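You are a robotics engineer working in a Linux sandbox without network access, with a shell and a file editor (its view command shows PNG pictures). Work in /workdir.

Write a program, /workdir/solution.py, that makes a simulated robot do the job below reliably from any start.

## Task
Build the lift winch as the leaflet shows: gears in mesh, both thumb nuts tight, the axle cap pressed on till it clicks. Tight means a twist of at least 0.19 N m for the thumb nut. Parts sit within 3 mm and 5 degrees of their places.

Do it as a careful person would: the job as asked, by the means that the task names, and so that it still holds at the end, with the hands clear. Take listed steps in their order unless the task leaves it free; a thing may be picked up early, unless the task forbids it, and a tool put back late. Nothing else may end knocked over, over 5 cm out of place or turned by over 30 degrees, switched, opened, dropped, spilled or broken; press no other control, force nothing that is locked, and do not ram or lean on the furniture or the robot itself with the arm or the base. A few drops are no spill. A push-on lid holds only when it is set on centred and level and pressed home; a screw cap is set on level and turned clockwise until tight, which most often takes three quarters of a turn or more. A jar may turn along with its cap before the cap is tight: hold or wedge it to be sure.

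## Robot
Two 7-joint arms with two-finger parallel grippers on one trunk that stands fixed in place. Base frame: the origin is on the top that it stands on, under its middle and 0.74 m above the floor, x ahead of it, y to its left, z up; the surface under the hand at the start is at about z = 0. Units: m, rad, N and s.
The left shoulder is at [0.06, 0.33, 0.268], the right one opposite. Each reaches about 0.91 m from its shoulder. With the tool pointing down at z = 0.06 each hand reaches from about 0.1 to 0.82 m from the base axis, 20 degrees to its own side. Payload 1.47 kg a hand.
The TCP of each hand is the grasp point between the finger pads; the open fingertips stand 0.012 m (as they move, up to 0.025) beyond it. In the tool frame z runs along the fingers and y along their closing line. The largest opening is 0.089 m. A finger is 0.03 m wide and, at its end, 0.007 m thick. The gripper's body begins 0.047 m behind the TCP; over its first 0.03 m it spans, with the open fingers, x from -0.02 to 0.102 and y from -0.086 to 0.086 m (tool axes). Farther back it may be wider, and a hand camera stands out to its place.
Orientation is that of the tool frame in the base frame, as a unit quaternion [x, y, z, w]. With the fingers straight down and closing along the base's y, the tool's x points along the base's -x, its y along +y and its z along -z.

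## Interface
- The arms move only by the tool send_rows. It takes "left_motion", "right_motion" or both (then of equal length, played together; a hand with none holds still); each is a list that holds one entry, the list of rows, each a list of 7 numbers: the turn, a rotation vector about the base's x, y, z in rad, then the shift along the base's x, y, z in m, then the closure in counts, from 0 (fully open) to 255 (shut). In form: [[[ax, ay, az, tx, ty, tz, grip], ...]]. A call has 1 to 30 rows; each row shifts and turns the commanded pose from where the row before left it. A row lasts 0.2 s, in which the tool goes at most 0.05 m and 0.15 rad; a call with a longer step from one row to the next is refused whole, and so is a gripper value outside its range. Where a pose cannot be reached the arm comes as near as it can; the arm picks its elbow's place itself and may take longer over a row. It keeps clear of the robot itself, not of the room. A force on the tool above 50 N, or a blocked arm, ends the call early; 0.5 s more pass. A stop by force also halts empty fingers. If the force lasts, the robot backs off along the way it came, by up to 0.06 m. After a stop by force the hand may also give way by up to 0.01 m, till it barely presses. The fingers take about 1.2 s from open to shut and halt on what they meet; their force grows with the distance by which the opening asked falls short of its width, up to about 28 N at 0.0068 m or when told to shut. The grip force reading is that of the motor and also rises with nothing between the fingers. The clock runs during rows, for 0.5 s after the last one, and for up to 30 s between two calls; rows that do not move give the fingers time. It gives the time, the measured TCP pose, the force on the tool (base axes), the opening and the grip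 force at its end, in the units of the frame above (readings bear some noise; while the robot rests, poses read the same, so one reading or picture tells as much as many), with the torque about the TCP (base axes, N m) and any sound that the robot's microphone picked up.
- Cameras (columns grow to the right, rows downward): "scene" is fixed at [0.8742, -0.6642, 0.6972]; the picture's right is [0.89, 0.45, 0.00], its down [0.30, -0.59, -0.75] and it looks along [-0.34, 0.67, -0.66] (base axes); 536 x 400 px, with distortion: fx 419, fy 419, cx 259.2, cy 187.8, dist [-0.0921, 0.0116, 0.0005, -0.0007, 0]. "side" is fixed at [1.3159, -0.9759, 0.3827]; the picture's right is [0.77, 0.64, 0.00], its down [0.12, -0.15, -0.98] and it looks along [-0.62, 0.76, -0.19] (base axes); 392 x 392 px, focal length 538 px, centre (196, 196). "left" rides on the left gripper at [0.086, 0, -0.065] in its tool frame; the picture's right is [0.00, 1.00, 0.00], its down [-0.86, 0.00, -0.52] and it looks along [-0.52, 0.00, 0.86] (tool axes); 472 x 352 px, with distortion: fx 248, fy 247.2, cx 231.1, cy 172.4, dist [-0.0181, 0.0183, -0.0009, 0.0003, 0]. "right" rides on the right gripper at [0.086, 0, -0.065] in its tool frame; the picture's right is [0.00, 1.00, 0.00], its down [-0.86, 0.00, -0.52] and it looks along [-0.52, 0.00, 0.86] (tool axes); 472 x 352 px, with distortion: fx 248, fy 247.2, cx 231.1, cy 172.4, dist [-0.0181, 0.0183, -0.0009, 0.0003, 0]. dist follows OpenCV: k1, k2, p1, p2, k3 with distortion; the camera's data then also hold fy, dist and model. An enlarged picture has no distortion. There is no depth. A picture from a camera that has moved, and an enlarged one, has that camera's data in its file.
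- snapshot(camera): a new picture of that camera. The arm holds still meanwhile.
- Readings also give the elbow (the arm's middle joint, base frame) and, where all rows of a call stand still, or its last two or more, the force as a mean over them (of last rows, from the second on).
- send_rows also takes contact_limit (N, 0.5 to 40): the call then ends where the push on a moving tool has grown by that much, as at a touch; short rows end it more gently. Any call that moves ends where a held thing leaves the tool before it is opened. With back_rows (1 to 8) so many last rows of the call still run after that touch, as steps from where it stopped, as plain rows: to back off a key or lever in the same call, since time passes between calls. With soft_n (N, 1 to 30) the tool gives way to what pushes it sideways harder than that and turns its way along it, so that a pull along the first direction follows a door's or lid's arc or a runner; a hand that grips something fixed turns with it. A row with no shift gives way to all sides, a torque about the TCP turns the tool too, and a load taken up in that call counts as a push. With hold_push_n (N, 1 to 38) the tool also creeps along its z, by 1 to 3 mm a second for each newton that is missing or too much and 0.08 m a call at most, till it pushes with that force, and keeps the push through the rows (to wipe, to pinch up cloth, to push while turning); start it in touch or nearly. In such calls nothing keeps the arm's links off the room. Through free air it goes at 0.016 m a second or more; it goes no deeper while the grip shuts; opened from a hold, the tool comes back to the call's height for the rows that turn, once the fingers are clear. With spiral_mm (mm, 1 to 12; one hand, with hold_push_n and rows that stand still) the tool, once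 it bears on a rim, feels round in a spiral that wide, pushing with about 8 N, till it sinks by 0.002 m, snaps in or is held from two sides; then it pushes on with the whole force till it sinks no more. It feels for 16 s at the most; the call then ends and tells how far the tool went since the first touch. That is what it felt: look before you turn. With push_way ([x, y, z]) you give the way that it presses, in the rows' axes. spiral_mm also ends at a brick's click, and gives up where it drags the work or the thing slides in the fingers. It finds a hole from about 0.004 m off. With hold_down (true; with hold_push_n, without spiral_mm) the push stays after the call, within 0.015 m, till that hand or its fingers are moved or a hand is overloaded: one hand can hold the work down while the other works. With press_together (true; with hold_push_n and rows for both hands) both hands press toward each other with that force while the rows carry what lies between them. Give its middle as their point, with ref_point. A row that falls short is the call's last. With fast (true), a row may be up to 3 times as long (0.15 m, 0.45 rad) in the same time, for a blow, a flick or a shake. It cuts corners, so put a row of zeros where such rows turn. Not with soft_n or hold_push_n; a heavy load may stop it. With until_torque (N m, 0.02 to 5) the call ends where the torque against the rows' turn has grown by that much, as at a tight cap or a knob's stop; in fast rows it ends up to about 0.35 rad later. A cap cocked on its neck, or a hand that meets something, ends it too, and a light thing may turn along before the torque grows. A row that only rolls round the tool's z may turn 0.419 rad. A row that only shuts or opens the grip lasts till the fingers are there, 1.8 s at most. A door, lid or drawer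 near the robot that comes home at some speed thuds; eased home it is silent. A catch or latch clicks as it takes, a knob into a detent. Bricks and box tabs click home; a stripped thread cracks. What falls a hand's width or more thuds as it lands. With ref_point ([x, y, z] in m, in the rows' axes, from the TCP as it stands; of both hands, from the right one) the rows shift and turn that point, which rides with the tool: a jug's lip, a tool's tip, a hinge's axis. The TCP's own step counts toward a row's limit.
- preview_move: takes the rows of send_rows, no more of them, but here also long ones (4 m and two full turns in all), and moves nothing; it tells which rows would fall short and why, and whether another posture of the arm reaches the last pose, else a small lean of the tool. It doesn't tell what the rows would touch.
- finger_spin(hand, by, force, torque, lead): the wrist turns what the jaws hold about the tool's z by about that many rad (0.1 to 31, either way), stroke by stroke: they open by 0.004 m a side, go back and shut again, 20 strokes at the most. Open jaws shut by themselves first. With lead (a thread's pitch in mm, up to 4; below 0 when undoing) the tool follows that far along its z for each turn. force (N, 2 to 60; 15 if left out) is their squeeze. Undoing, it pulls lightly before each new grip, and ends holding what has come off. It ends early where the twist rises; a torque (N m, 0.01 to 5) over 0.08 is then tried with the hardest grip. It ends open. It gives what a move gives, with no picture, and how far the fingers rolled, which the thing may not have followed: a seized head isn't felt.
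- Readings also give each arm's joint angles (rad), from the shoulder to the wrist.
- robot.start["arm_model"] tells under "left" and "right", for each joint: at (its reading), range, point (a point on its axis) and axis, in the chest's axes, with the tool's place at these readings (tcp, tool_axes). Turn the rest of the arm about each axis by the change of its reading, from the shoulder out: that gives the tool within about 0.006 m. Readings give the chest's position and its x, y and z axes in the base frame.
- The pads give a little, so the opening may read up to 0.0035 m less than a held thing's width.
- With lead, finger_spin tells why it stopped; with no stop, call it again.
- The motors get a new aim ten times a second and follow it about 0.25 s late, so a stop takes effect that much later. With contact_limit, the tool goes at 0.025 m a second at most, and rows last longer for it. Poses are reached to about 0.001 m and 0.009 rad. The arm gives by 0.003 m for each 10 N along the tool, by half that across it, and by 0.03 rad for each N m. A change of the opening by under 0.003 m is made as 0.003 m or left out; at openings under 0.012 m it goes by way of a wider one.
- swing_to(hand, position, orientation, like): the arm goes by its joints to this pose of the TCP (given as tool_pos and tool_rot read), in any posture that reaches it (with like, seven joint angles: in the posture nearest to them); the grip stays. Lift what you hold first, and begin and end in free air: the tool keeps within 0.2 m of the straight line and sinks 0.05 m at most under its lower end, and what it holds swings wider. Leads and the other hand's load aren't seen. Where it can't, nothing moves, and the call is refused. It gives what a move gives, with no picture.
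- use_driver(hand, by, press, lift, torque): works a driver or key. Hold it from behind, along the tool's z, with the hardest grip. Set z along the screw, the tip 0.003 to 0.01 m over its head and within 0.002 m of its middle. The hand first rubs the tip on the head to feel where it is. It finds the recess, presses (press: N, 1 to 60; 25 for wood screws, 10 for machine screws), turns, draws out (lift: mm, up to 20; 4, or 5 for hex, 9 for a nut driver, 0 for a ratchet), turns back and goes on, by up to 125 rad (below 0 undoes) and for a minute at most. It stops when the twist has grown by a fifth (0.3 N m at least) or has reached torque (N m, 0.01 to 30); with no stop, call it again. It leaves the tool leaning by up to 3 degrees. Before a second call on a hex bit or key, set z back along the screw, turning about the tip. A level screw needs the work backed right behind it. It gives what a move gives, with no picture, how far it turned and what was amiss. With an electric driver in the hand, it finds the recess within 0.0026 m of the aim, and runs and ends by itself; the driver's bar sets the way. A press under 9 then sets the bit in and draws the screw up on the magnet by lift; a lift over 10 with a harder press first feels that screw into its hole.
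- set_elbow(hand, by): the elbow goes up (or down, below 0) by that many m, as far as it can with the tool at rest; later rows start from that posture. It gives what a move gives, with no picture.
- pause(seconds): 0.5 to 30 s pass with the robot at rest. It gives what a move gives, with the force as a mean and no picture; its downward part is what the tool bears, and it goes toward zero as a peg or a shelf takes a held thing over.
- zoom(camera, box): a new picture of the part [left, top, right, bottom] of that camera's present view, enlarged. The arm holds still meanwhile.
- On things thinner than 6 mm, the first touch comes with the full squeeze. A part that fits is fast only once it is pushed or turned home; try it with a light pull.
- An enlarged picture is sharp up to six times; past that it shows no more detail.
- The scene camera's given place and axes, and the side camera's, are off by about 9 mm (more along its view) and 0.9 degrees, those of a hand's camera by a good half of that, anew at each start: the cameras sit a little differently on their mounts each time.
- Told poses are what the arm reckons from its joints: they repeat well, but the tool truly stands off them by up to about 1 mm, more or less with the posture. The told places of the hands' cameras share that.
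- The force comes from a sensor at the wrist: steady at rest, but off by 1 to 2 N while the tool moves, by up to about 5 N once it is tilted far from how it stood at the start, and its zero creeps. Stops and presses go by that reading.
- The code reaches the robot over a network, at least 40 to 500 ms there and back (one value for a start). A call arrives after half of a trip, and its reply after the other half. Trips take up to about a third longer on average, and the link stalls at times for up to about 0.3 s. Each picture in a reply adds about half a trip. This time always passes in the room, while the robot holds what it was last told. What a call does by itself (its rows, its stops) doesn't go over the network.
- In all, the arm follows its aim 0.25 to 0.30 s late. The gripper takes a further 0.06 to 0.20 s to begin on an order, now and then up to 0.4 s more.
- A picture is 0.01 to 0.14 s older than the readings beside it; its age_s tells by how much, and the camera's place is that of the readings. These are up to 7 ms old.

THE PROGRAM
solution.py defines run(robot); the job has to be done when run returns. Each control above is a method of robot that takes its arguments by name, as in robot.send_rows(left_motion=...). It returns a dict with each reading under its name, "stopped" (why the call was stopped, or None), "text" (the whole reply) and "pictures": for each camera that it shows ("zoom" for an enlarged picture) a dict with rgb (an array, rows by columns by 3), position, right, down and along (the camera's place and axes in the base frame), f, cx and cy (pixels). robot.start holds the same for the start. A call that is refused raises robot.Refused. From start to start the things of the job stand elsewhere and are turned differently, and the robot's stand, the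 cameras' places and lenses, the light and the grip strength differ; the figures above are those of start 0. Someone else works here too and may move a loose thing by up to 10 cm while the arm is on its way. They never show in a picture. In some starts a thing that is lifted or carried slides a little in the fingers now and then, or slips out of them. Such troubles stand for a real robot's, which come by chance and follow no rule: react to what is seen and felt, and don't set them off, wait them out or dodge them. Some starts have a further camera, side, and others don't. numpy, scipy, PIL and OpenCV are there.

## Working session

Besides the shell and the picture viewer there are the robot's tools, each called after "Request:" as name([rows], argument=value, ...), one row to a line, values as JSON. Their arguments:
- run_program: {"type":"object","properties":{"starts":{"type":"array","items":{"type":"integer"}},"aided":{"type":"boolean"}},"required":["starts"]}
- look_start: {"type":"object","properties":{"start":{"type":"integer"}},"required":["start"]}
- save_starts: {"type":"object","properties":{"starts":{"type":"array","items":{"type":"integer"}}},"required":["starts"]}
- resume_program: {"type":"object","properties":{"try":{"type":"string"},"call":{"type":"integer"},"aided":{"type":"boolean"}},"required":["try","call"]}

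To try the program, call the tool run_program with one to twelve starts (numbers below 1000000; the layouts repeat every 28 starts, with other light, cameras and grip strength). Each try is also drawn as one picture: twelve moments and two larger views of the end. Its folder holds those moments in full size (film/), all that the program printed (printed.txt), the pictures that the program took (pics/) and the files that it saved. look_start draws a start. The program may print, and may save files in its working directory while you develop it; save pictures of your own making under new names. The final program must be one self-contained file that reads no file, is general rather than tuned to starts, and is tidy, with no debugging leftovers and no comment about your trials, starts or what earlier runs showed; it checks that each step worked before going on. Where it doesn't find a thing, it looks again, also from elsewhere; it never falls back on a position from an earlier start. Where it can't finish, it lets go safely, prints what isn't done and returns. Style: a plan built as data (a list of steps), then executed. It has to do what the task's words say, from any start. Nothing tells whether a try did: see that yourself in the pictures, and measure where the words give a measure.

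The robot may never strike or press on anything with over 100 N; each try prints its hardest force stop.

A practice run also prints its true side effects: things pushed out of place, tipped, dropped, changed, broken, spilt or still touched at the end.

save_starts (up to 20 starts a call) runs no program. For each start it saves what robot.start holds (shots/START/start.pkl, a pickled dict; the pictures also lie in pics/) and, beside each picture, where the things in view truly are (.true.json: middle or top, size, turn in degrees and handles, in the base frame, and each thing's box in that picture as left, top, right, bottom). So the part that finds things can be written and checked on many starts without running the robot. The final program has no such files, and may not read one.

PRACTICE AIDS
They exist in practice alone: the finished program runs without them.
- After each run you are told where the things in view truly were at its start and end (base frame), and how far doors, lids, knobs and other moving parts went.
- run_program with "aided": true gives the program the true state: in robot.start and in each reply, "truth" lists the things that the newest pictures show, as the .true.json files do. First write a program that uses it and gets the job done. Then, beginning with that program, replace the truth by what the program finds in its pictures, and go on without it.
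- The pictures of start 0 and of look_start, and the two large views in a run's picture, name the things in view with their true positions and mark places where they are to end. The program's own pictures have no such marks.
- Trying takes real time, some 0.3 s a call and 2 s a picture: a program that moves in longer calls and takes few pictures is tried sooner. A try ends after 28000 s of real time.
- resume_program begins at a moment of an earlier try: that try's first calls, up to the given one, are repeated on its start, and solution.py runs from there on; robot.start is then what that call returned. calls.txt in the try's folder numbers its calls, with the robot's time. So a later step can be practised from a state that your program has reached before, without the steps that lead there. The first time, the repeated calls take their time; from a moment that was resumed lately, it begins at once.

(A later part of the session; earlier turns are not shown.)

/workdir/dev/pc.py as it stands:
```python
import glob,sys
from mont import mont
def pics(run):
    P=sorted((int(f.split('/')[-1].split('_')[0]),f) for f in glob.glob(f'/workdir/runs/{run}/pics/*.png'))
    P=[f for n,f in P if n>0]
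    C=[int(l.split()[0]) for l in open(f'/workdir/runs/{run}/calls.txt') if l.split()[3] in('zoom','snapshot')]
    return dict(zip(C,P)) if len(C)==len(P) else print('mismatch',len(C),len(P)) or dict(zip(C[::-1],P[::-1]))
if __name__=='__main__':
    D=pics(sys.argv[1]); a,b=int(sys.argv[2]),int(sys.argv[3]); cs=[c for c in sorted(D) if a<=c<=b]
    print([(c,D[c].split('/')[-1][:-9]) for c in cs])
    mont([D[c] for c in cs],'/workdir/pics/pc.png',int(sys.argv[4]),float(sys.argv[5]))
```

Request:
run_program(starts=[107,90,96,97,103])

```text
start 107: the program ran to its end; ended at 1247 s after 634 calls; force stops 0; side effects: none; picture: runs/046_start107/film.png
truly, at the start (base frame, m): winch base middle [0.465, -0.07, 0.061], turned 90.0 degrees; double gear middle [0.434, -0.304, 0.023], turned -111.0 degrees; drive pinion middle [0.339, -0.042, 0.016], turned -88.0 degrees; brass collar middle [0.351, -0.172, 0.006], turned -149.0 degrees; drum gear middle [0.558, -0.264, 0.021], turned -48.0 degrees; string drum middle [0.561, -0.371, 0.026], turned 170.0 degrees; white spacer middle [0.459, 0.283, 0.014], turned -53.0 degrees; black pillar middle [0.481, 0.069, 0.038], turned 17.0 degrees; black pillar middle [0.383, 0.295, 0.026], turned -19.0 degrees; top plate middle [0.6, -0.07, 0.025], turned 90.0 degrees; winch crank middle [0.341, -0.331, 0.01], turned 96.0 degrees; thumb nut middle [0.688, 0.125, 0.012], turned -91.0 degrees; thumb nut middle [0.498, 0.177, 0.018], turned -136.0 degrees; axle cap middle [0.688, -0.124, 0.007], turned -13.0 degrees; winch project board middle [0.525, -0.07, 0.011], turned 90.0 degrees; winch leaflet middle [0.209, -0.014, 0.133], turned 90.0 degrees
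truly, at the end (base frame, m): winch base middle [0.465, -0.07, 0.061], turned 90.0 degrees; double gear middle [0.465, -0.07, 0.037], turned 109.0 degrees; drive pinion middle [0.465, -0.106, 0.063], turned -92.0 degrees; brass collar middle [0.465, -0.033, 0.032], turned -159.0 degrees; drum gear middle [0.465, -0.033, 0.047], turned 122.0 degrees; string drum middle [0.466, -0.033, 0.062], turned -153.0 degrees; white spacer middle [0.465, -0.07, 0.062], turned 119.0 degrees; black pillar middle [0.465, -0.155, 0.051], turned -134.0 degrees; black pillar middle [0.465, 0.015, 0.051], turned -112.0 degrees; top plate middle [0.466, -0.07, 0.081], turned 90.0 degrees; winch crank middle [0.478, -0.107, 0.104], turned -2.0 degrees; thumb nut middle [0.465, 0.015, 0.09], turned 83.0 degrees; thumb nut middle [0.465, -0.155, 0.09], turned 175.0 degrees; axle cap middle [0.465, -0.106, 0.107], turned 161.0 degrees; orange t-shirt middle [0.18, -0.544, 0.039], its own corners (two of the hem, then the upper outer ends) [[0.185, -0.463, 0.006], [0.203, -0.539, 0.005], [0.082, -0.56, 0.005], [0.253, -0.483, 0.007]], the middle of its top edge [0.128, -0.636, 0.006], 17% lying open; wash tub middle [0.17, -0.535, 0.043], turned 90.0 degrees
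fit: double gear (blue): the double gear slipped out of the fingers
The winch is built.

start 90: the program ran to its end; ended at 1417 s after 727 calls; force stops 0; side effects: none; picture: runs/046_start90/film.png
truly, at the start (base frame, m): winch base middle [0.428, -0.079, 0.061], turned -93.0 degrees; double gear middle [0.546, -0.227, 0.024], turned -104.0 degrees; drive pinion middle [0.327, -0.288, 0.031], turned -83.0 degrees; brass collar middle [0.637, -0.208, 0.018], turned 1.0 degrees; drum gear middle [0.406, -0.376, 0.021], turned -30.0 degrees; string drum middle [0.522, -0.371, 0.026], turned 69.0 degrees; white spacer middle [0.352, 0.267, 0.014], turned 36.0 degrees; black pillar middle [0.34, 0.075, 0.008], turned 93.0 degrees; black pillar middle [0.578, 0.147, 0.038], turned 144.0 degrees; top plate middle [0.6, -0.07, 0.025], turned 90.0 degrees; winch crank middle [0.667, -0.305, 0.029], turned 47.0 degrees; thumb nut middle [0.561, 0.1, 0.018], turned -134.0 degrees; thumb nut middle [0.641, 0.147, 0.018], turned 21.0 degrees; axle cap middle [0.689, 0.059, 0.007], turned -168.0 degrees; winch leaflet middle [0.215, -0.088, 0.133], turned 92.0 degrees; winch project board middle [0.525, -0.07, 0.011], turned 90.0 degrees
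truly, at the end (base frame, m): winch base middle [0.428, -0.079, 0.061], turned -93.0 degrees; double gear middle [0.428, -0.079, 0.037], turned 149.0 degrees; drive pinion middle [0.43, -0.043, 0.063], turned -93.0 degrees; brass collar middle [0.426, -0.116, 0.032], turned -116.0 degrees; drum gear middle [0.426, -0.116, 0.047], turned -97.0 degrees; string drum middle [0.426, -0.116, 0.062], turned 175.0 degrees; white spacer middle [0.428, -0.079, 0.062], turned -166.0 degrees; black pillar middle [0.433, 0.006, 0.051], turned 101.0 degrees; black pillar middle [0.423, -0.164, 0.051], turned 96.0 degrees; top plate middle [0.428, -0.079, 0.081], turned -93.0 degrees; winch crank middle [0.418, -0.042, 0.104], turned 177.0 degrees; thumb nut middle [0.432, 0.006, 0.09], turned 123.0 degrees; thumb nut middle [0.424, -0.164, 0.09], turned 94.0 degrees; axle cap middle [0.43, -0.042, 0.107], turned 166.0 degrees; orange t-shirt middle [0.18, -0.544, 0.039], its own corners (two of the hem, then the upper outer ends) [[0.185, -0.463, 0.006], [0.203, -0.539, 0.005], [0.082, -0.56, 0.005], [0.253, -0.483, 0.007]], the middle of its top edge [0.128, -0.636, 0.006], 17% lying open; wash tub middle [0.17, -0.535, 0.043], turned 90.0 degrees
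fit: double gear (blue): the double gear has slid too far in the fingers
fit: white spacer (blue): the white spacer slipped out of the fingers
fit: thumb nut (back stud): the thumb nut is no longer under the hand
fit: thumb nut (back stud): the thumb nut is not where it was seen
The winch is built.

start 96: the program ran to its end; ended at 1858 s after 971 calls; force stops 0; side effects: lw crank on the floor; picture: runs/046_start96/film.png
truly, at the start (base frame, m): winch base middle [0.463, -0.15, 0.061], turned -178.0 degrees; double gear middle [0.438, -0.049, 0.023], turned 83.0 degrees; drive pinion middle [0.651, -0.236, 0.049], turned -113.0 degrees; brass collar middle [0.659, -0.325, 0.018], turned -13.0 degrees; drum gear middle [0.452, -0.364, 0.021], turned -108.0 degrees; string drum middle [0.523, -0.37, 0.026], turned -10.0 degrees; white spacer middle [0.357, 0.253, 0.014], turned 176.0 degrees; black pillar middle [0.478, 0.116, 0.038], turned -83.0 degrees; black pillar middle [0.461, 0.22, 0.038], turned 41.0 degrees; top plate middle [0.6, -0.07, 0.025], turned 90.0 degrees; winch crank middle [0.688, -0.125, 0.025], turned 143.0 degrees; thumb nut middle [0.551, 0.103, 0.018], turned 60.0 degrees; thumb nut middle [0.351, 0.166, 0.006], turned -97.0 degrees; axle cap middle [0.693, 0.043, 0.007], turned 174.0 degrees; winch leaflet middle [0.232, -0.097, 0.133], turned 92.0 degrees; winch project board middle [0.525, -0.07, 0.011], turned 90.0 degrees
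truly, at the end (base frame, m): winch base middle [0.463, -0.149, 0.061], turned -178.0 degrees; double gear middle [0.463, -0.15, 0.037], turned 153.0 degrees; drive pinion middle [0.5, -0.148, 0.063], turned -56.0 degrees; drum gear middle [0.427, -0.15, 0.047], turned -88.0 degrees; string drum middle [0.427, -0.15, 0.062], turned 5.0 degrees; white spacer middle [0.463, -0.149, 0.062], turned 11.0 degrees; black pillar middle [0.547, -0.147, 0.051], turned 130.0 degrees; black pillar middle [0.377, -0.152, 0.051], turned -94.0 degrees; top plate middle [0.463, -0.149, 0.081], turned -178.0 degrees; winch crank middle [1.435, 0.197, -0.723], turned 86.0 degrees; thumb nut middle [0.548, -0.147, 0.09], turned -70.0 degrees; thumb nut middle [0.378, -0.152, 0.09], turned -32.0 degrees; axle cap middle [0.693, 0.043, 0.007], turned 174.0 degrees; orange t-shirt middle [0.18, -0.544, 0.039], its own corners (two of the hem, then the upper outer ends) [[0.185, -0.463, 0.006], [0.203, -0.539, 0.005], [0.082, -0.56, 0.005], [0.253, -0.483, 0.007]], the middle of its top edge [0.128, -0.636, 0.006], 17% lying open; wash tub middle [0.17, -0.535, 0.043], turned 90.0 degrees
fit: drive pinion (yellow): the drive pinion slipped out of the fingers
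fit: top plate (front stud, yellow, blue, red, back stud): the top plate has not gone home
fit: top plate (front stud, yellow, blue, red, back stud): the top plate slipped out of the fingers
fit: winch crank (yellow): the winch crank slipped out of the fingers
fit: winch crank (yellow): the winch crank is no longer under the hand
fit: winch crank (yellow): the winch crank is not where it was seen
fit: winch crank (yellow): the winch crank is no longer under the hand
fit: winch crank (yellow): the winch crank is not where it was seen
fit: winch crank (yellow): the winch crank is no longer under the hand
fit: winch crank (yellow): the winch crank is no longer under the hand
fit: winch crank (yellow): the winch crank is not where it was seen
fit: winch crank (yellow): the winch crank is no longer under the hand
fit: winch crank (yellow): the winch crank is not where it was seen
Not done: fit: winch crank (yellow); point: winch crank (yellow); fit: axle cap (yellow); press: axle cap (yellow)

start 97: the program ran to its end; ended at 1239 s after 639 calls; force stops 0; side effects: none; picture: runs/046_start97/film.png
truly, at the start (base frame, m): winch base middle [0.461, -0.051, 0.061], turned 176.0 degrees; double gear middle [0.403, -0.265, 0.023], turned 113.0 degrees; drive pinion middle [0.607, -0.274, 0.049], turned -65.0 degrees; brass collar middle [0.408, -0.208, 0.018], turned 31.0 degrees; drum gear middle [0.534, -0.284, 0.021], turned 75.0 degrees; string drum middle [0.528, -0.381, 0.026], turned 37.0 degrees; white spacer middle [0.401, 0.199, 0.026], turned 155.0 degrees; black pillar middle [0.355, 0.042, 0.026], turned -145.0 degrees; black pillar middle [0.339, 0.231, 0.008], turned -84.0 degrees; top plate middle [0.6, -0.07, 0.025],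 turned 90.0 degrees; winch crank middle [0.672, -0.292, 0.029], turned -158.0 degrees; thumb nut middle [0.695, 0.11, 0.006], turned 100.0 degrees; thumb nut middle [0.367, 0.328, 0.006], turned 161.0 degrees; axle cap middle [0.684, -0.035, 0.007], turned 39.0 degrees; winch leaflet middle [0.212, -0.084, 0.133], turned 92.0 degrees; winch project board middle [0.525, -0.07, 0.011], turned 90.0 degrees
truly, at the end (base frame, m): winch base middle [0.461, -0.051, 0.061], turned 176.0 degrees; double gear middle [0.461, -0.051, 0.037], turned 119.0 degrees; drive pinion middle [0.498, -0.053, 0.063], turned 85.0 degrees; brass collar middle [0.425, -0.048, 0.032], turned -144.0 degrees; drum gear middle [0.424, -0.048, 0.047], turned -38.0 degrees; string drum middle [0.424, -0.048, 0.062], turned 49.0 degrees; white spacer middle [0.461, -0.051, 0.062], turned -28.0 degrees; black pillar middle [0.546, -0.057, 0.051], turned 179.0 degrees; black pillar middle [0.376, -0.045, 0.051], turned 63.0 degrees; top plate middle [0.462, -0.05, 0.081], turned 176.0 degrees; winch crank middle [0.499, -0.041, 0.104], turned 85.0 degrees; thumb nut middle [0.546, -0.057, 0.09], turned 64.0 degrees; thumb nut middle [0.376, -0.045, 0.09], turned -94.0 degrees; axle cap middle [0.497, -0.053, 0.107], turned 4.0 degrees; orange t-shirt middle [0.18, -0.544, 0.039], its own corners (two of the hem, then the upper outer ends) [[0.185, -0.463, 0.006], [0.203, -0.539, 0.005], [0.082, -0.56, 0.005], [0.253, -0.483, 0.007]], the middle of its top edge [0.128, -0.636, 0.006], 17% lying open; wash tub middle [0.17, -0.535, 0.043], turned 90.0 degrees
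fit: string drum (red): the string drum slipped out of the fingers
The winch is built.

start 103: the program ran to its end; ended at 1416 s after 597 calls; force stops 0; side effects: none; picture: runs/046_start103/film.png
truly, at the start (base frame, m): winch base middle [0.469, -0.199, 0.061], turned -109.0 degrees; double gear middle [0.421, -0.366, 0.023], turned 116.0 degrees; drive pinion middle [0.492, -0.355, 0.049], turned -4.0 degrees; brass collar middle [0.662, -0.321, 0.018], turned -51.0 degrees; drum gear middle [0.578, -0.413, 0.021], turned 24.0 degrees; string drum middle [0.55, -0.514, 0.021], turned -149.0 degrees; white spacer middle [0.585, 0.149, 0.026], turned 111.0 degrees; black pillar middle [0.429, -0.025, 0.038], turned -137.0 degrees; black pillar middle [0.387, 0.151, 0.038], turned 136.0 degrees; top plate middle [0.6, -0.17, 0.025], turned 90.0 degrees; winch crank middle [0.689, -0.447, 0.025], turned 130.0 degrees; thumb nut middle [0.696, -0.053, 0.006], turned -86.0 degrees; thumb nut middle [0.587, 0.091, 0.018], turned 82.0 degrees; axle cap middle [0.506, 0.035, 0.019], turned 16.0 degrees; winch leaflet middle [0.234, -0.284, 0.133], turned 87.0 degrees; winch project board middle [0.525, -0.17, 0.011], turned 90.0 degrees
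truly, at the end (base frame, m): winch base middle [0.469, -0.199, 0.061], turned -109.0 degrees; double gear middle [0.469, -0.199, 0.037], turned -169.0 degrees; drive pinion middle [0.481, -0.164, 0.063], turned -19.0 degrees; brass collar middle [0.457, -0.234, 0.032], turned -14.0 degrees; drum gear middle [0.457, -0.233, 0.047], turned 39.0 degrees; string drum middle [0.457, -0.233, 0.062], turned 44.0 degrees; white spacer middle [0.469, -0.199, 0.062], turned 153.0 degrees; black pillar middle [0.496, -0.118, 0.051], turned 92.0 degrees; black pillar middle [0.441, -0.28, 0.051], turned 54.0 degrees; top plate middle [0.469, -0.198, 0.081], turned -109.0 degrees; winch crank middle [0.469, -0.161, 0.104], turned 161.0 degrees; thumb nut middle [0.496, -0.118, 0.09], turned -19.0 degrees; thumb nut middle [0.441, -0.279, 0.09], turned 141.0 degrees; axle cap middle [0.481, -0.164, 0.107], turned -48.0 degrees; winch leaflet middle [0.234, -0.284, 0.133], turned 87.0 degrees; orange t-shirt middle [0.18, -0.644, 0.039], its own corners (two of the hem, then the upper outer ends) [[0.185, -0.563, 0.006], [0.203, -0.639, 0.005], [0.082, -0.66, 0.005], [0.253, -0.583, 0.007]], the middle of its top edge [0.128, -0.736, 0.006], 17% lying open
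fit: drum gear (red): the drum gear slipped out of the fingers
The winch is built.
```

```bash
cd /workdir && cmp solution.py dev/final_045.py && echo same && wc -l solution.py && ls runs/046_start96 && cat runs/046_start96/printed.txt | tail -60 && wc -l runs/046_start96/calls.txt
```

```text
same
2298 solution.py
calls.txt
film
film.png
pics
printed.txt
solution.py
fit: drive pinion (yellow): the drive pinion slipped out of the fingers
fit: top plate (front stud, yellow, blue, red, back stud): the top plate has not gone home
fit: top plate (front stud, yellow, blue, red, back stud): the top plate slipped out of the fingers
fit: winch crank (yellow): the winch crank slipped out of the fingers
fit: winch crank (yellow): the winch crank is no longer under the hand
fit: winch crank (yellow): the winch crank is not where it was seen
fit: winch crank (yellow): the winch crank is no longer under the hand
fit: winch crank (yellow): the winch crank is not where it was seen
fit: winch crank (yellow): the winch crank is no longer under the hand
fit: winch crank (yellow): the winch crank is no longer under the hand
fit: winch crank (yellow): the winch crank is not where it was seen
fit: winch crank (yellow): the winch crank is no longer under the hand
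fit: winch crank (yellow): the winch crank is not where it was seen
Not done: fit: winch crank (yellow); point: winch crank (yellow); fit: axle cap (yellow); press: axle cap (yellow)
971 runs/046_start96/calls.txt
```

```bash
cd /workdir && cat dev/pc2.py && ls runs/046_start96/pics | wc -l && ls runs/046_start96/film
```

```text
from pc import *
import json
run=sys.argv[1]; D=pics(run); a,b=int(sys.argv[2]),int(sys.argv[3])
cs=[c for c in sorted(D) if a<=c<=b]
runs=[]
for c in cs:
    if runs and runs[-1][-1]==c-1: runs[-1].append(c)
    else: runs.append([c])
cs=[c for r in runs if len(r)<5 for c in r]
print([(c,D[c].split('/')[-1][:-9]) for c in cs])
mont([D[c] for c in cs],'/workdir/pics/'+(sys.argv[6] if len(sys.argv)>6 else 'pc')+'.png',int(sys.argv[4]),float(sys.argv[5]))
882
00_0s.png
01_32s.png
02_111s.png
03_167s.png
04_268s.png
05_370s.png
06_568s.png
07_821s.png
08_1039s.png
09_1287s.png
10_1588s.png
11_1858s.png
```

View /workdir/runs/046_start96/film.png

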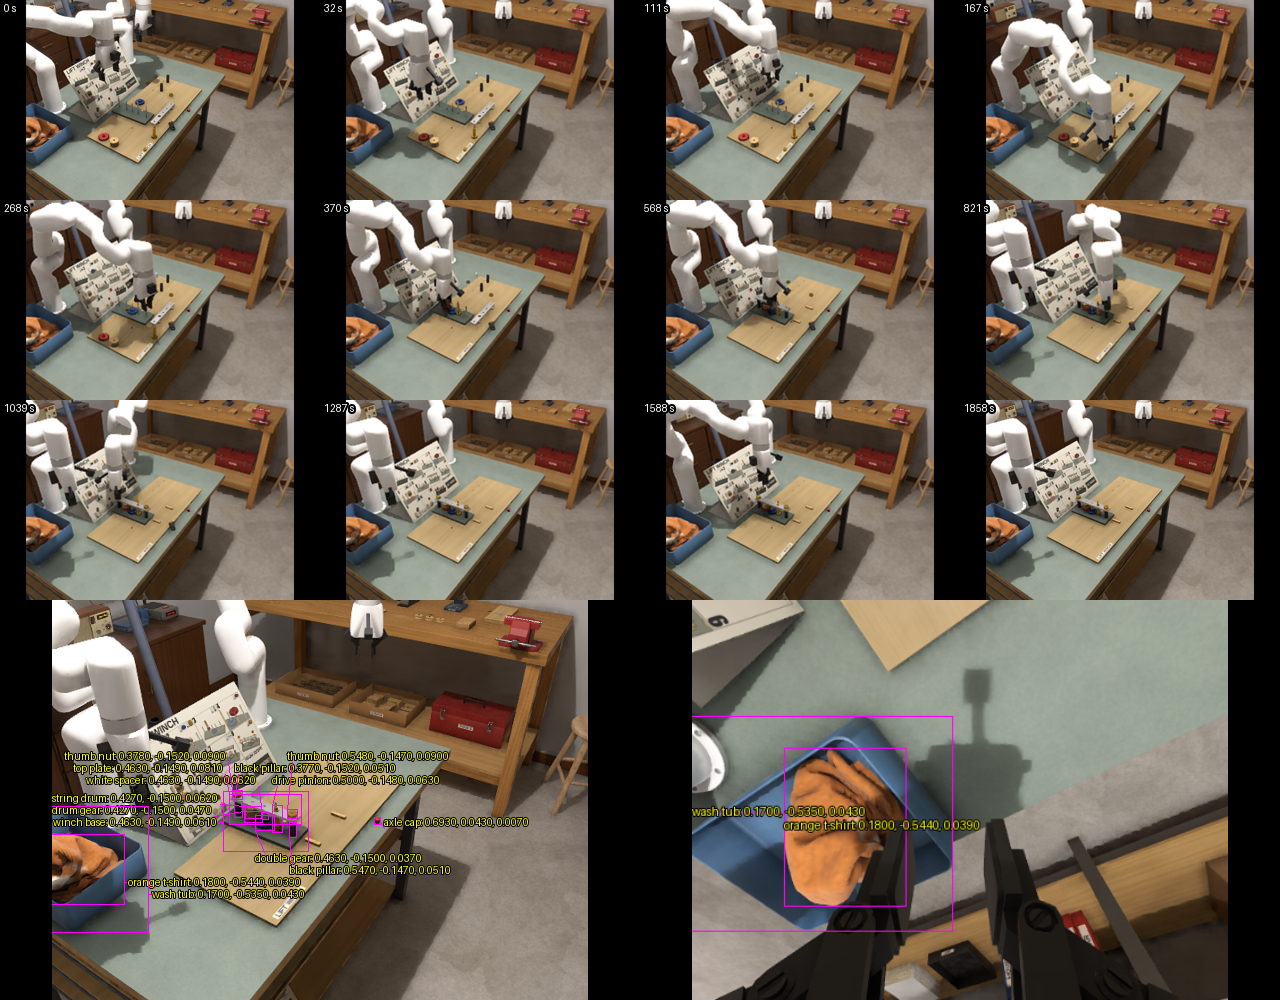

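```bash
cd /workdir && sed -n '1,5p' runs/046_start96/calls.txt && grep -n -v -E "snapshot|zoom" runs/046_start96/calls.txt | awk 'NR>330' | cut -c1-200 | head -150
```

```text
1 0.1 s snapshot
2 0.2 s snapshot
3 3.5 s send_rows
4 3.6 s snapshot
5 3.7 s snapshot
541:541 766.1 s send_rows
542:542 767.5 s send_rows
543:543 768.6 s send_rows
544:544 769.6 s send_rows
545:545 770.6 s send_rows
548:548 773.1 s send_rows
549:549 774.3 s swing_to
552:552 776.2 s send_rows
553:553 778.7 s send_rows
554:554 821.2 s finger_spin
555:555 822.5 s send_rows
556:556 872.8 s finger_spin
557:557 873.6 s send_rows
558:558 923.9 s finger_spin
559:559 924.8 s send_rows
560:560 937.2 s finger_spin
561:561 938.0 s send_rows
562:562 939.0 s send_rows
565:565 942.1 s swing_to
567:567 945.0 s swing_to
569:569 946.4 s send_rows
570:570 948.0 s swing_to
571:571 952.4 s send_rows
573:573 954.2 s send_rows
574:574 955.0 s send_rows
575:575 956.5 s send_rows
576:576 958.1 s send_rows
577:577 959.8 s send_rows
578:578 962.8 s swing_to
579:579 964.0 s send_rows
582:582 965.4 s send_rows
583:583 966.3 s send_rows
584:584 967.5 s send_rows
585:585 968.3 s send_rows
586:586 969.1 s send_rows
587:587 970.2 s send_rows
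588:588 971.0 s send_rows
589:589 971.9 s send_rows
590:590 972.9 s send_rows
591:591 974.0 s send_rows
592:592 975.0 s send_rows
593:593 976.0 s send_rows
596:596 978.5 s send_rows
597:597 981.1 s swing_to
598:598 983.7 s swing_to
601:601 985.4 s send_rows
602:602 987.9 s send_rows
603:603 1039.4 s finger_spin
604:604 1040.7 s send_rows
605:605 1091.6 s finger_spin
606:606 1092.4 s send_rows
607:607 1143.5 s finger_spin
608:608 1144.8 s send_rows
609:609 1160.2 s finger_spin
610:610 1161.0 s send_rows
611:611 1162.0 s send_rows
614:614 1164.4 s swing_to
615:615 1166.6 s swing_to
617:617 1170.9 s swing_to
619:619 1173.1 s swing_to
621:621 1175.6 s swing_to
623:623 1206.8 s send_rows
624:624 1208.9 s swing_to
625:625 1211.8 s send_rows
627:627 1214.9 s send_rows
628:628 1215.8 s send_rows
629:629 1217.4 s send_rows
630:630 1219.0 s send_rows
631:631 1220.8 s send_rows
632:632 1222.0 s send_rows
633:633 1224.9 s swing_to
634:634 1227.7 s swing_to
641:641 1231.7 s swing_to
642:642 1234.7 s swing_to
649:649 1237.8 s swing_to
656:656 1241.1 s swing_to
657:657 1243.3 s swing_to
664:664 1247.3 s swing_to
665:665 1250.5 s swing_to
672:672 1253.7 s swing_to
679:679 1287.3 s swing_to
680:680 1289.6 s swing_to
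682:682 1293.3 s swing_to
684:684 1296.3 s swing_to
686:686 1299.6 s swing_to
687:687 1302.8 s swing_to
689:689 1309.4 s swing_to
691:691 1317.8 s swing_to
693:693 1325.5 s send_rows
694:694 1327.2 s swing_to
695:695 1328.0 s send_rows
697:697 1330.2 s swing_to
699:699 1333.7 s swing_to
701:701 1336.0 s swing_to
703:703 1338.6 s swing_to
705:705 1347.0 s swing_to
706:706 1350.2 s swing_to
708:708 1358.9 s swing_to
710:710 1368.4 s swing_to
711:711 1371.0 s swing_to
718:718 1375.0 s swing_to
719:719 1378.0 s swing_to
726:726 1381.2 s swing_to
733:733 1384.5 s swing_to
734:734 1386.6 s swing_to
741:741 1390.7 s swing_to
742:742 1393.9 s swing_to
749:749 1397.3 s swing_to
756:756 1431.0 s swing_to
757:757 1433.2 s swing_to
759:759 1437.0 s swing_to
761:761 1440.1 s swing_to
762:762 1442.9 s swing_to
764:764 1445.5 s swing_to
766:766 1452.2 s swing_to
768:768 1464.5 s send_rows
769:769 1465.6 s swing_to
770:770 1467.8 s swing_to
771:771 1470.2 s swing_to
772:772 1471.2 s swing_to
773:773 1472.0 s send_rows
775:775 1473.3 s swing_to
776:776 1476.5 s swing_to
777:777 1479.7 s swing_to
779:779 1482.3 s swing_to
780:780 1484.7 s swing_to
782:782 1486.3 s swing_to
784:784 1489.0 s swing_to
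786:786 1495.8 s swing_to
787:787 1499.0 s swing_to
789:789 1506.6 s swing_to
791:791 1514.6 s swing_to
792:792 1517.2 s swing_to
799:799 1521.2 s swing_to
800:800 1524.2 s swing_to
807:807 1527.4 s swing_to
814:814 1530.7 s swing_to
815:815 1533.4 s swing_to
822:822 1537.5 s swing_to
823:823 1541.5 s swing_to
830:830 1544.7 s swing_to
837:837 1578.5 s swing_to
838:838 1580.8 s swing_to
840:840 1584.5 s swing_to
842:842 1587.7 s swing_to
843:843 1590.4 s swing_to
845:845 1593.0 s swing_to
847:847 1599.8 s swing_to
849:849 1608.7 s swing_to
851:851 1615.5 s send_rows
```

```bash
cd /workdir/dev && export OMP_NUM_THREADS=1 OPENBLAS_NUM_THREADS=1 && python pc2.py 046_start96 612 641 3 0.9 && sed -n '612,645p' ../runs/046_start96/calls.txt; ls src; wc -l src/*
```

```text
[(612, '664'), (613, '665'), (616, '668'), (618, '670'), (620, '672'), (622, '674'), (626, '679')]
612 1162.1 s zoom
613 1162.3 s zoom
614 1164.4 s swing_to
615 1166.6 s swing_to
616 1166.7 s zoom
617 1170.9 s swing_to
618 1171.0 s zoom
619 1173.1 s swing_to
620 1173.1 s zoom
621 1175.6 s swing_to
622 1175.7 s zoom
623 1206.8 s send_rows
624 1208.9 s swing_to
625 1211.8 s send_rows
626 1211.9 s zoom
627 1214.9 s send_rows
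628 1215.8 s send_rows
629 1217.4 s send_rows
630 1219.0 s send_rows
631 1220.8 s send_rows
632 1222.0 s send_rows
633 1224.9 s swing_to
634 1227.7 s swing_to
635 1227.8 s zoom
636 1228.0 s zoom
637 1228.1 s zoom
638 1228.2 s zoom
639 1228.4 s zoom
640 1228.5 s zoom
641 1231.7 s swing_to
642 1234.7 s swing_to
643 1234.8 s zoom
644 1234.9 s zoom
645 1235.1 s zoomls: cannot access 'src': No such file or directory
wc: 'src/*': No such file or directory
```

View /workdir/pics/pc.png

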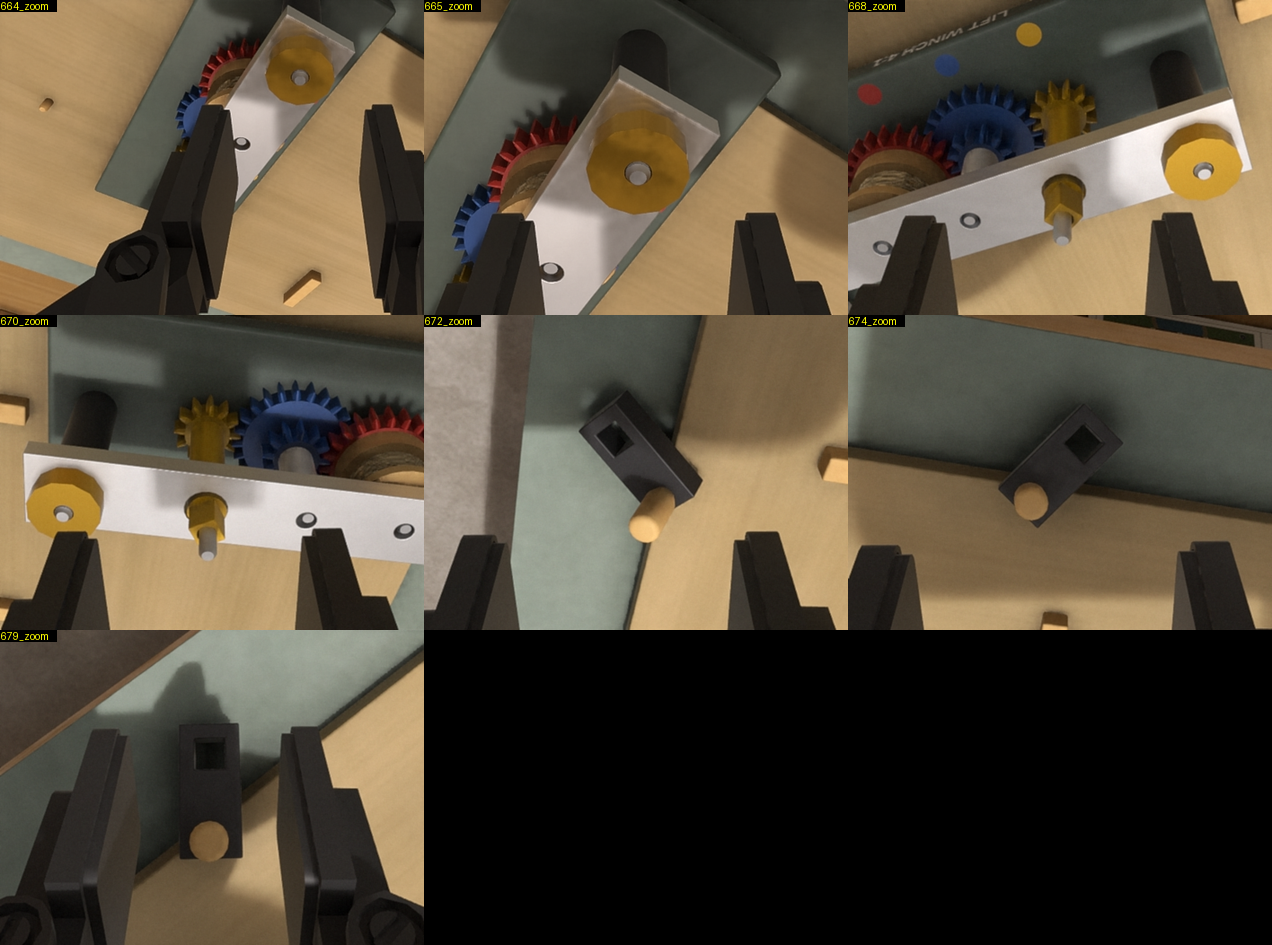

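```bash
cd /workdir && ls . dev | head -120; wc -l src/*; grep -n "def \|^class " solution.py | sed -n 1,260p
```

```text
.:
dev
pics
runs
shots
solution.py
src
start0
truth.pkl

dev:
__pycache__
build.py
cal0.pkl
cal10.pkl
cal11.pkl
cal12.pkl
cal13.pkl
cal2.pkl
cal3.pkl
cal4.pkl
cal5.pkl
cal6.pkl
cal8.pkl
cal9.pkl
col.pkl
collect.py
corr1.pkl
devtools.py
e1.txt
e2.txt
ed.py
edge1.pkl
edge2.pkl
final.py
final_037.py
final_039.py
final_045.py
fing.pkl
lg
lib.py
lint.py
mont.py
pc.py
pc2.py
run_aided.py
run_dev.py
solution_dev_027.py
src_039
st.py
t_24.py
t_arm.py
t_arm2.py
t_big.py
t_board.py
t_cal.py
t_cal2.py
t_col.py
t_cr.py
t_dim.py
t_dim2.py
t_drag.py
t_edge.py
t_f.py
t_fing.py
t_fing2.py
t_fing3.py
t_fing4.py
t_found.py
t_go.py
t_grip.py
t_hand.py
t_leaf.py
t_leaf2.py
t_leaf3.py
t_lean.py
t_mc.py
t_plan.py
t_ref.py
t_reg.py
t_s2.py
t_search.py
t_show.py
t_spots.py
t_tub.py
t_why.py
t_x.py
tmp.py
x_crank.py
x_drag.py
x_entry.py
x_fing.py
x_flip.py
x_leaf.py
x_nut.py
x_ref.py
x_spin.py
xl.py
   235 src/a_geometry.py
   111 src/b_parts.py
   196 src/c_fitting.py
   192 src/d_search.py
   144 src/e_chain.py
   268 src/f_world.py
   280 src/g_arm.py
   226 src/h_grasps.py
   646 src/j_job.py
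    36 src/k_plan.py
  2334 total
26:def pose(position=(0, 0, 0), rotation=None):
34:def shift(x=0.0, y=0.0, z=0.0):
38:def turn(axis, degrees):
44:def nudge(step):
49:def inverse(frame):
53:def apply(frame, points):
57:def unit(vectors):
61:def rotation_between(start, end):
65:def angle_between(first, second):
69:def tip_over(start, end):
77:def heading(vector):
81:def wrap(degrees, period=360.0):
89:def circle(radius, at=(0, 0), sides=24):
94:def oblong(x0, x1, y0, y1):
98:def square(side):
102:def ring(outline, z):
106:def prism(outline, z0, z1):
110:def lathe(*profile, at=(0, 0), sides=24):
115:def face_normals(rings):
123:class Volume:
126:    def __init__(self, pieces):
143:    def skin(self):
153:    def distance(self, points):
160:    def gap(self, other, frame, enough=25 * MM):
170:    def clear_share(self, points, eye, skin=0.15 * MM):
182:    def hides(self, points, eye):
186:class Shape(Volume):
193:    def __init__(self, pieces, marks=(), hulls=(), spacing=2.0):
218:    def core(self):
228:    def edges(self, eye, most=np.inf):
247:def bores(radius, low, high, x=0):
251:def cylinder(radius, low, high, sides=24):
255:def tube(radius, height):
271:class Kind:
281:    def tilt(self, frame):
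286:    def tipping(self):
292:    def settled(self, frame):
301:    def likelihood(self, frame):
304:    def right_way_up(self, frame):
353:class Camera:
356:    def __init__(self, leeway=(20, 3)):
361:class View:
364:    def __init__(self, picture, camera, blinds=()):
380:    def pose(self):
384:    def eye(self):
387:    def project(self, points):
391:    def scale(self, point):
395:    def rays(self, pixels):
399:    def on_level(self, pixels, z):
403:    def shows(self, points, blinds=(), border=3):
414:    def smooth(self, sigma):
423:def stitch(tiles):
441:def sample(image, pixels):
446:def seen_edges(shape, frame, view, blinds=()):
456:def edges_across(view, pixels, normals, reach):
477:class Matches:
480:    def __init__(self, shape, frame, view, reach, blinds=(), fixed=False):
488:    def errors(self, frame, tolerance):
496:    def slopes(self, frame, middle):
508:def fit(shape, frame, views, reaches=(3, 1.5, 0.7), blinds=(), leeway=(20, 30), axes=np.eye(3),
552:def ramp(value, start, end):
556:def tint(rgb, colour):
577:class Maps:
580:    def __init__(self, rgb, level):
591:    def edges(self):
600:    def tint(self, colour):
605:    def read(self, view, maps, layers, points, offsets):
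618:def maps_of(view, point, grain):
626:def lattice(reach, spacing, third=(0,)):
633:def colour_factor(share):
637:def scan(thing, frame, offsets, views, grain):
655:def colour_share(thing, frame, views, blinds):
662:def refine(thing, frame, views, grain, blinds=(), **options):
669:def best_of(found):
674:def locate(thing, frames, offsets, views, grain, blinds=(), tries=4, allowed=None, **options):
690:def resting_poses(kind, upright):
708:def blurred_at(image, pixels, sigma):
714:def promise(views, area, blinds, colour, size):
728:def peaks(area, values, apart, count):
744:def skew(vector):
748:class Chain:
751:    def __init__(self, model, chest, side):
762:    def casing(self):
777:    def balls(self, joints):
781:    def links(self, joints):
791:    def tool_at(self, joints):
794:    def solve(self, goal, joints, free=range(7)):
810:    def spare(self, joints):
814:    def postures(self, goal, spare=0.1):
842:def fingertip(opening):
846:def fingers(millimetres):
855:def jaws(opening):
863:def under_fingers(opening):
870:def gripper_at(millimetres):
877:def gripper(opening):
889:class Trouble(Exception):
893:class NoWay(Trouble):
897:class Hopeless(Trouble):
902:class Thing:
913:    def middle(self):
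917:class World:
918:    def __init__(self):
930:    def keep_wide(self):
934:    def allow_closer(self):
944:    def things(self, without=()):
948:    def fitted(self):
951:    def loose(self):
954:    def level(self, points):
964:    def is_possible(self, part, frame):
978:    def place_base(self, frame):
983:    def blinds(self, without=()):
986:    def hidden_share(self, part, eye):
991:    def room(self, shape, frame, without=(), enough=25 * MM):
1001:    def room_for_balls(self, centres, radii):
1010:    def area(self):
1017:    def look_at_spot(self, part, spot, views, upright):
1038:    def look_for(self, part, views, upright):
1050:    def find_parts(self, views, parts, least):
1062:    def close_fit(self, part, views):
1081:    def track(self, thing, views, reach, yaws, grain):
1088:    def find_base(self, views):
1096:    def find_fixtures(self, views):
1111:    def align(self, views):
1118:    def find_clear_spots(self, views):
1126:    def find_tub(self, views):
1152:def slant(tool):
1156:def way_out(tool):
1161:class Arm:
1162:    def __init__(self, robot, readings, world, hand):
1180:    def tool(self):
1185:    def joints(self):
1189:    def opening(self):
1193:    def force(self):
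1196:    def call(self, control, **arguments):
1209:    def balls(self, joints):
1213:    def link_room(self, joints, other_balls):
1220:    def lowest(self, tool):
1227:    def hand_room(self, tool):
1232:    def postures(self, goal, then=None):
1247:    def swing_is_clear(self, start, end, slack):
1257:    def routes(self, end):
1268:    def level_pose(self, position, yaw):
1272:    def travel(self, goal, then=None):
1287:    def swing_along(self, legs, goal):
1295:    def swing(self, goal, joints):
1301:    def check(self, stopped):
1306:    def follow(self, poses, **options):
1319:    def glide(self, goal, step=25 * MM, **options):
1327:    def glide_true(self, goal, **options):
1332:    def step_aside(self, way):
1334:        def room(tool):
1345:    def twist(self, axis, degrees, step=5, **options):
1351:    def roll_wrist(self, angle):
1356:    def set_fingers(self, opening):
1360:    def correct_depth(self, error):
1365:    def raised(self, tool, way=UP):
1369:    def rise(self, **options):
1376:    def is_parked(self):
1379:    def park(self):
1383:    def with_eye_at(self, eye, yaw):
1387:    def facing(self, target, yaw, lean, distance):
1392:    def blinds(self):
1395:    def snapshot(self, camera):
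1398:    def whole_view(self):
1401:    def zoom(self, box):
1404:    def look(self, target, span):
1413:    def panorama(self):
1430:class Grasp:
1438:    def at(self, degrees):
1443:def pad_contact(tool, width, low, high):
1454:def grasps(kind, pitch):
1475:def end_grasps(kind):
1489:def landings(kind, hold, width):
1510:def handling_grasps(kind):
1517:def stance_cost(arm, tool, width, play, part, sweep=()):
1537:class Transfer:
1546:def cheapest(options, extra_cost, bound=np.inf):
1558:def best_stance(arm, part, frame, grasp, play, bound, sweep=()):
1563:    def extra_cost(tool, _):
1574:def plan_transfer(arm, part, goal, sweep):
1578:    def both_ends(grasp, bound):
1593:def plan_handling(arm, part):
1597:    def picking(grasp, bound):
1605:def plan_drag(arm, part):
1611:    def openness(way):
1618:    def stance(tool, _):
1629:def plan_landing(arm):
1639:    def extra_cost(tool, _):
1661:class Eyes:
1664:    def __init__(self, world, arms):
1667:    def first_look(self):
1687:    def calibrate(self, arm):
1716:    def survey(self):
1741:    def nearest_first(self, part):
1744:    def close_views(self, arm, part):
1748:        def awkwardness(yaw):
1766:    def inspect(self, part):
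1786:    def read_turn(self, part):
1795:    def last_look(self, arm, part):
1804:    def sight_held_part(self, arm):
1819:    def sight_base(self, arm):
1832:    def gauge(self, arm, part, seat):
1851:class Step:
1862:    def __str__(self):
1866:    def top(self):
1870:    def place(self):
1874:    def is_met_by(self, kind, frame):
1881:class Hunch:
1886:    def __init__(self, aimed, tool, holes):
1898:    def enters(self, places):
1902:    def best(self):
1906:    def missed(self, frame):
1912:class Job:
1915:    def __init__(self, robot):
1921:    def carry_out(self, step):
1936:    def recover(self, look=True):
1953:    def withdraw(self):
1970:    def find(self, _):
1973:    def calibrate(self, step):
1976:    def survey(self, _):
1979:    def fit(self, step):
2012:    def tighten(self, step):
2037:    def point(self, step):
2057:    def press(self, step):
2079:    def choose(self, step):
2090:    def fitted_at(self, step):
2094:    def book(self, part, step, seen):
2098:    def plan(self, arm, planner):
2104:    def relocate(self, arm, part):
2114:    def stand_up(self, arm, part):
2122:    def drag(self, arm, part):
2137:    def pick(self, part, transfer):
2166:    def set_down(self, arm):
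2178:    def let_go(self, arm):
2183:    def go_over(self, part, seat, choices, sweep=()):
2202:    def held_pose(self, arm):
2206:    def height(self, arm):
2209:    def over_seat(self, arm, seat, height):
2213:    def lift(self, arm, by, **options):
2217:    def thread(self, arm, step, seat):
2247:    def bring_home(self, arm, step):
2294:def run(robot):
```

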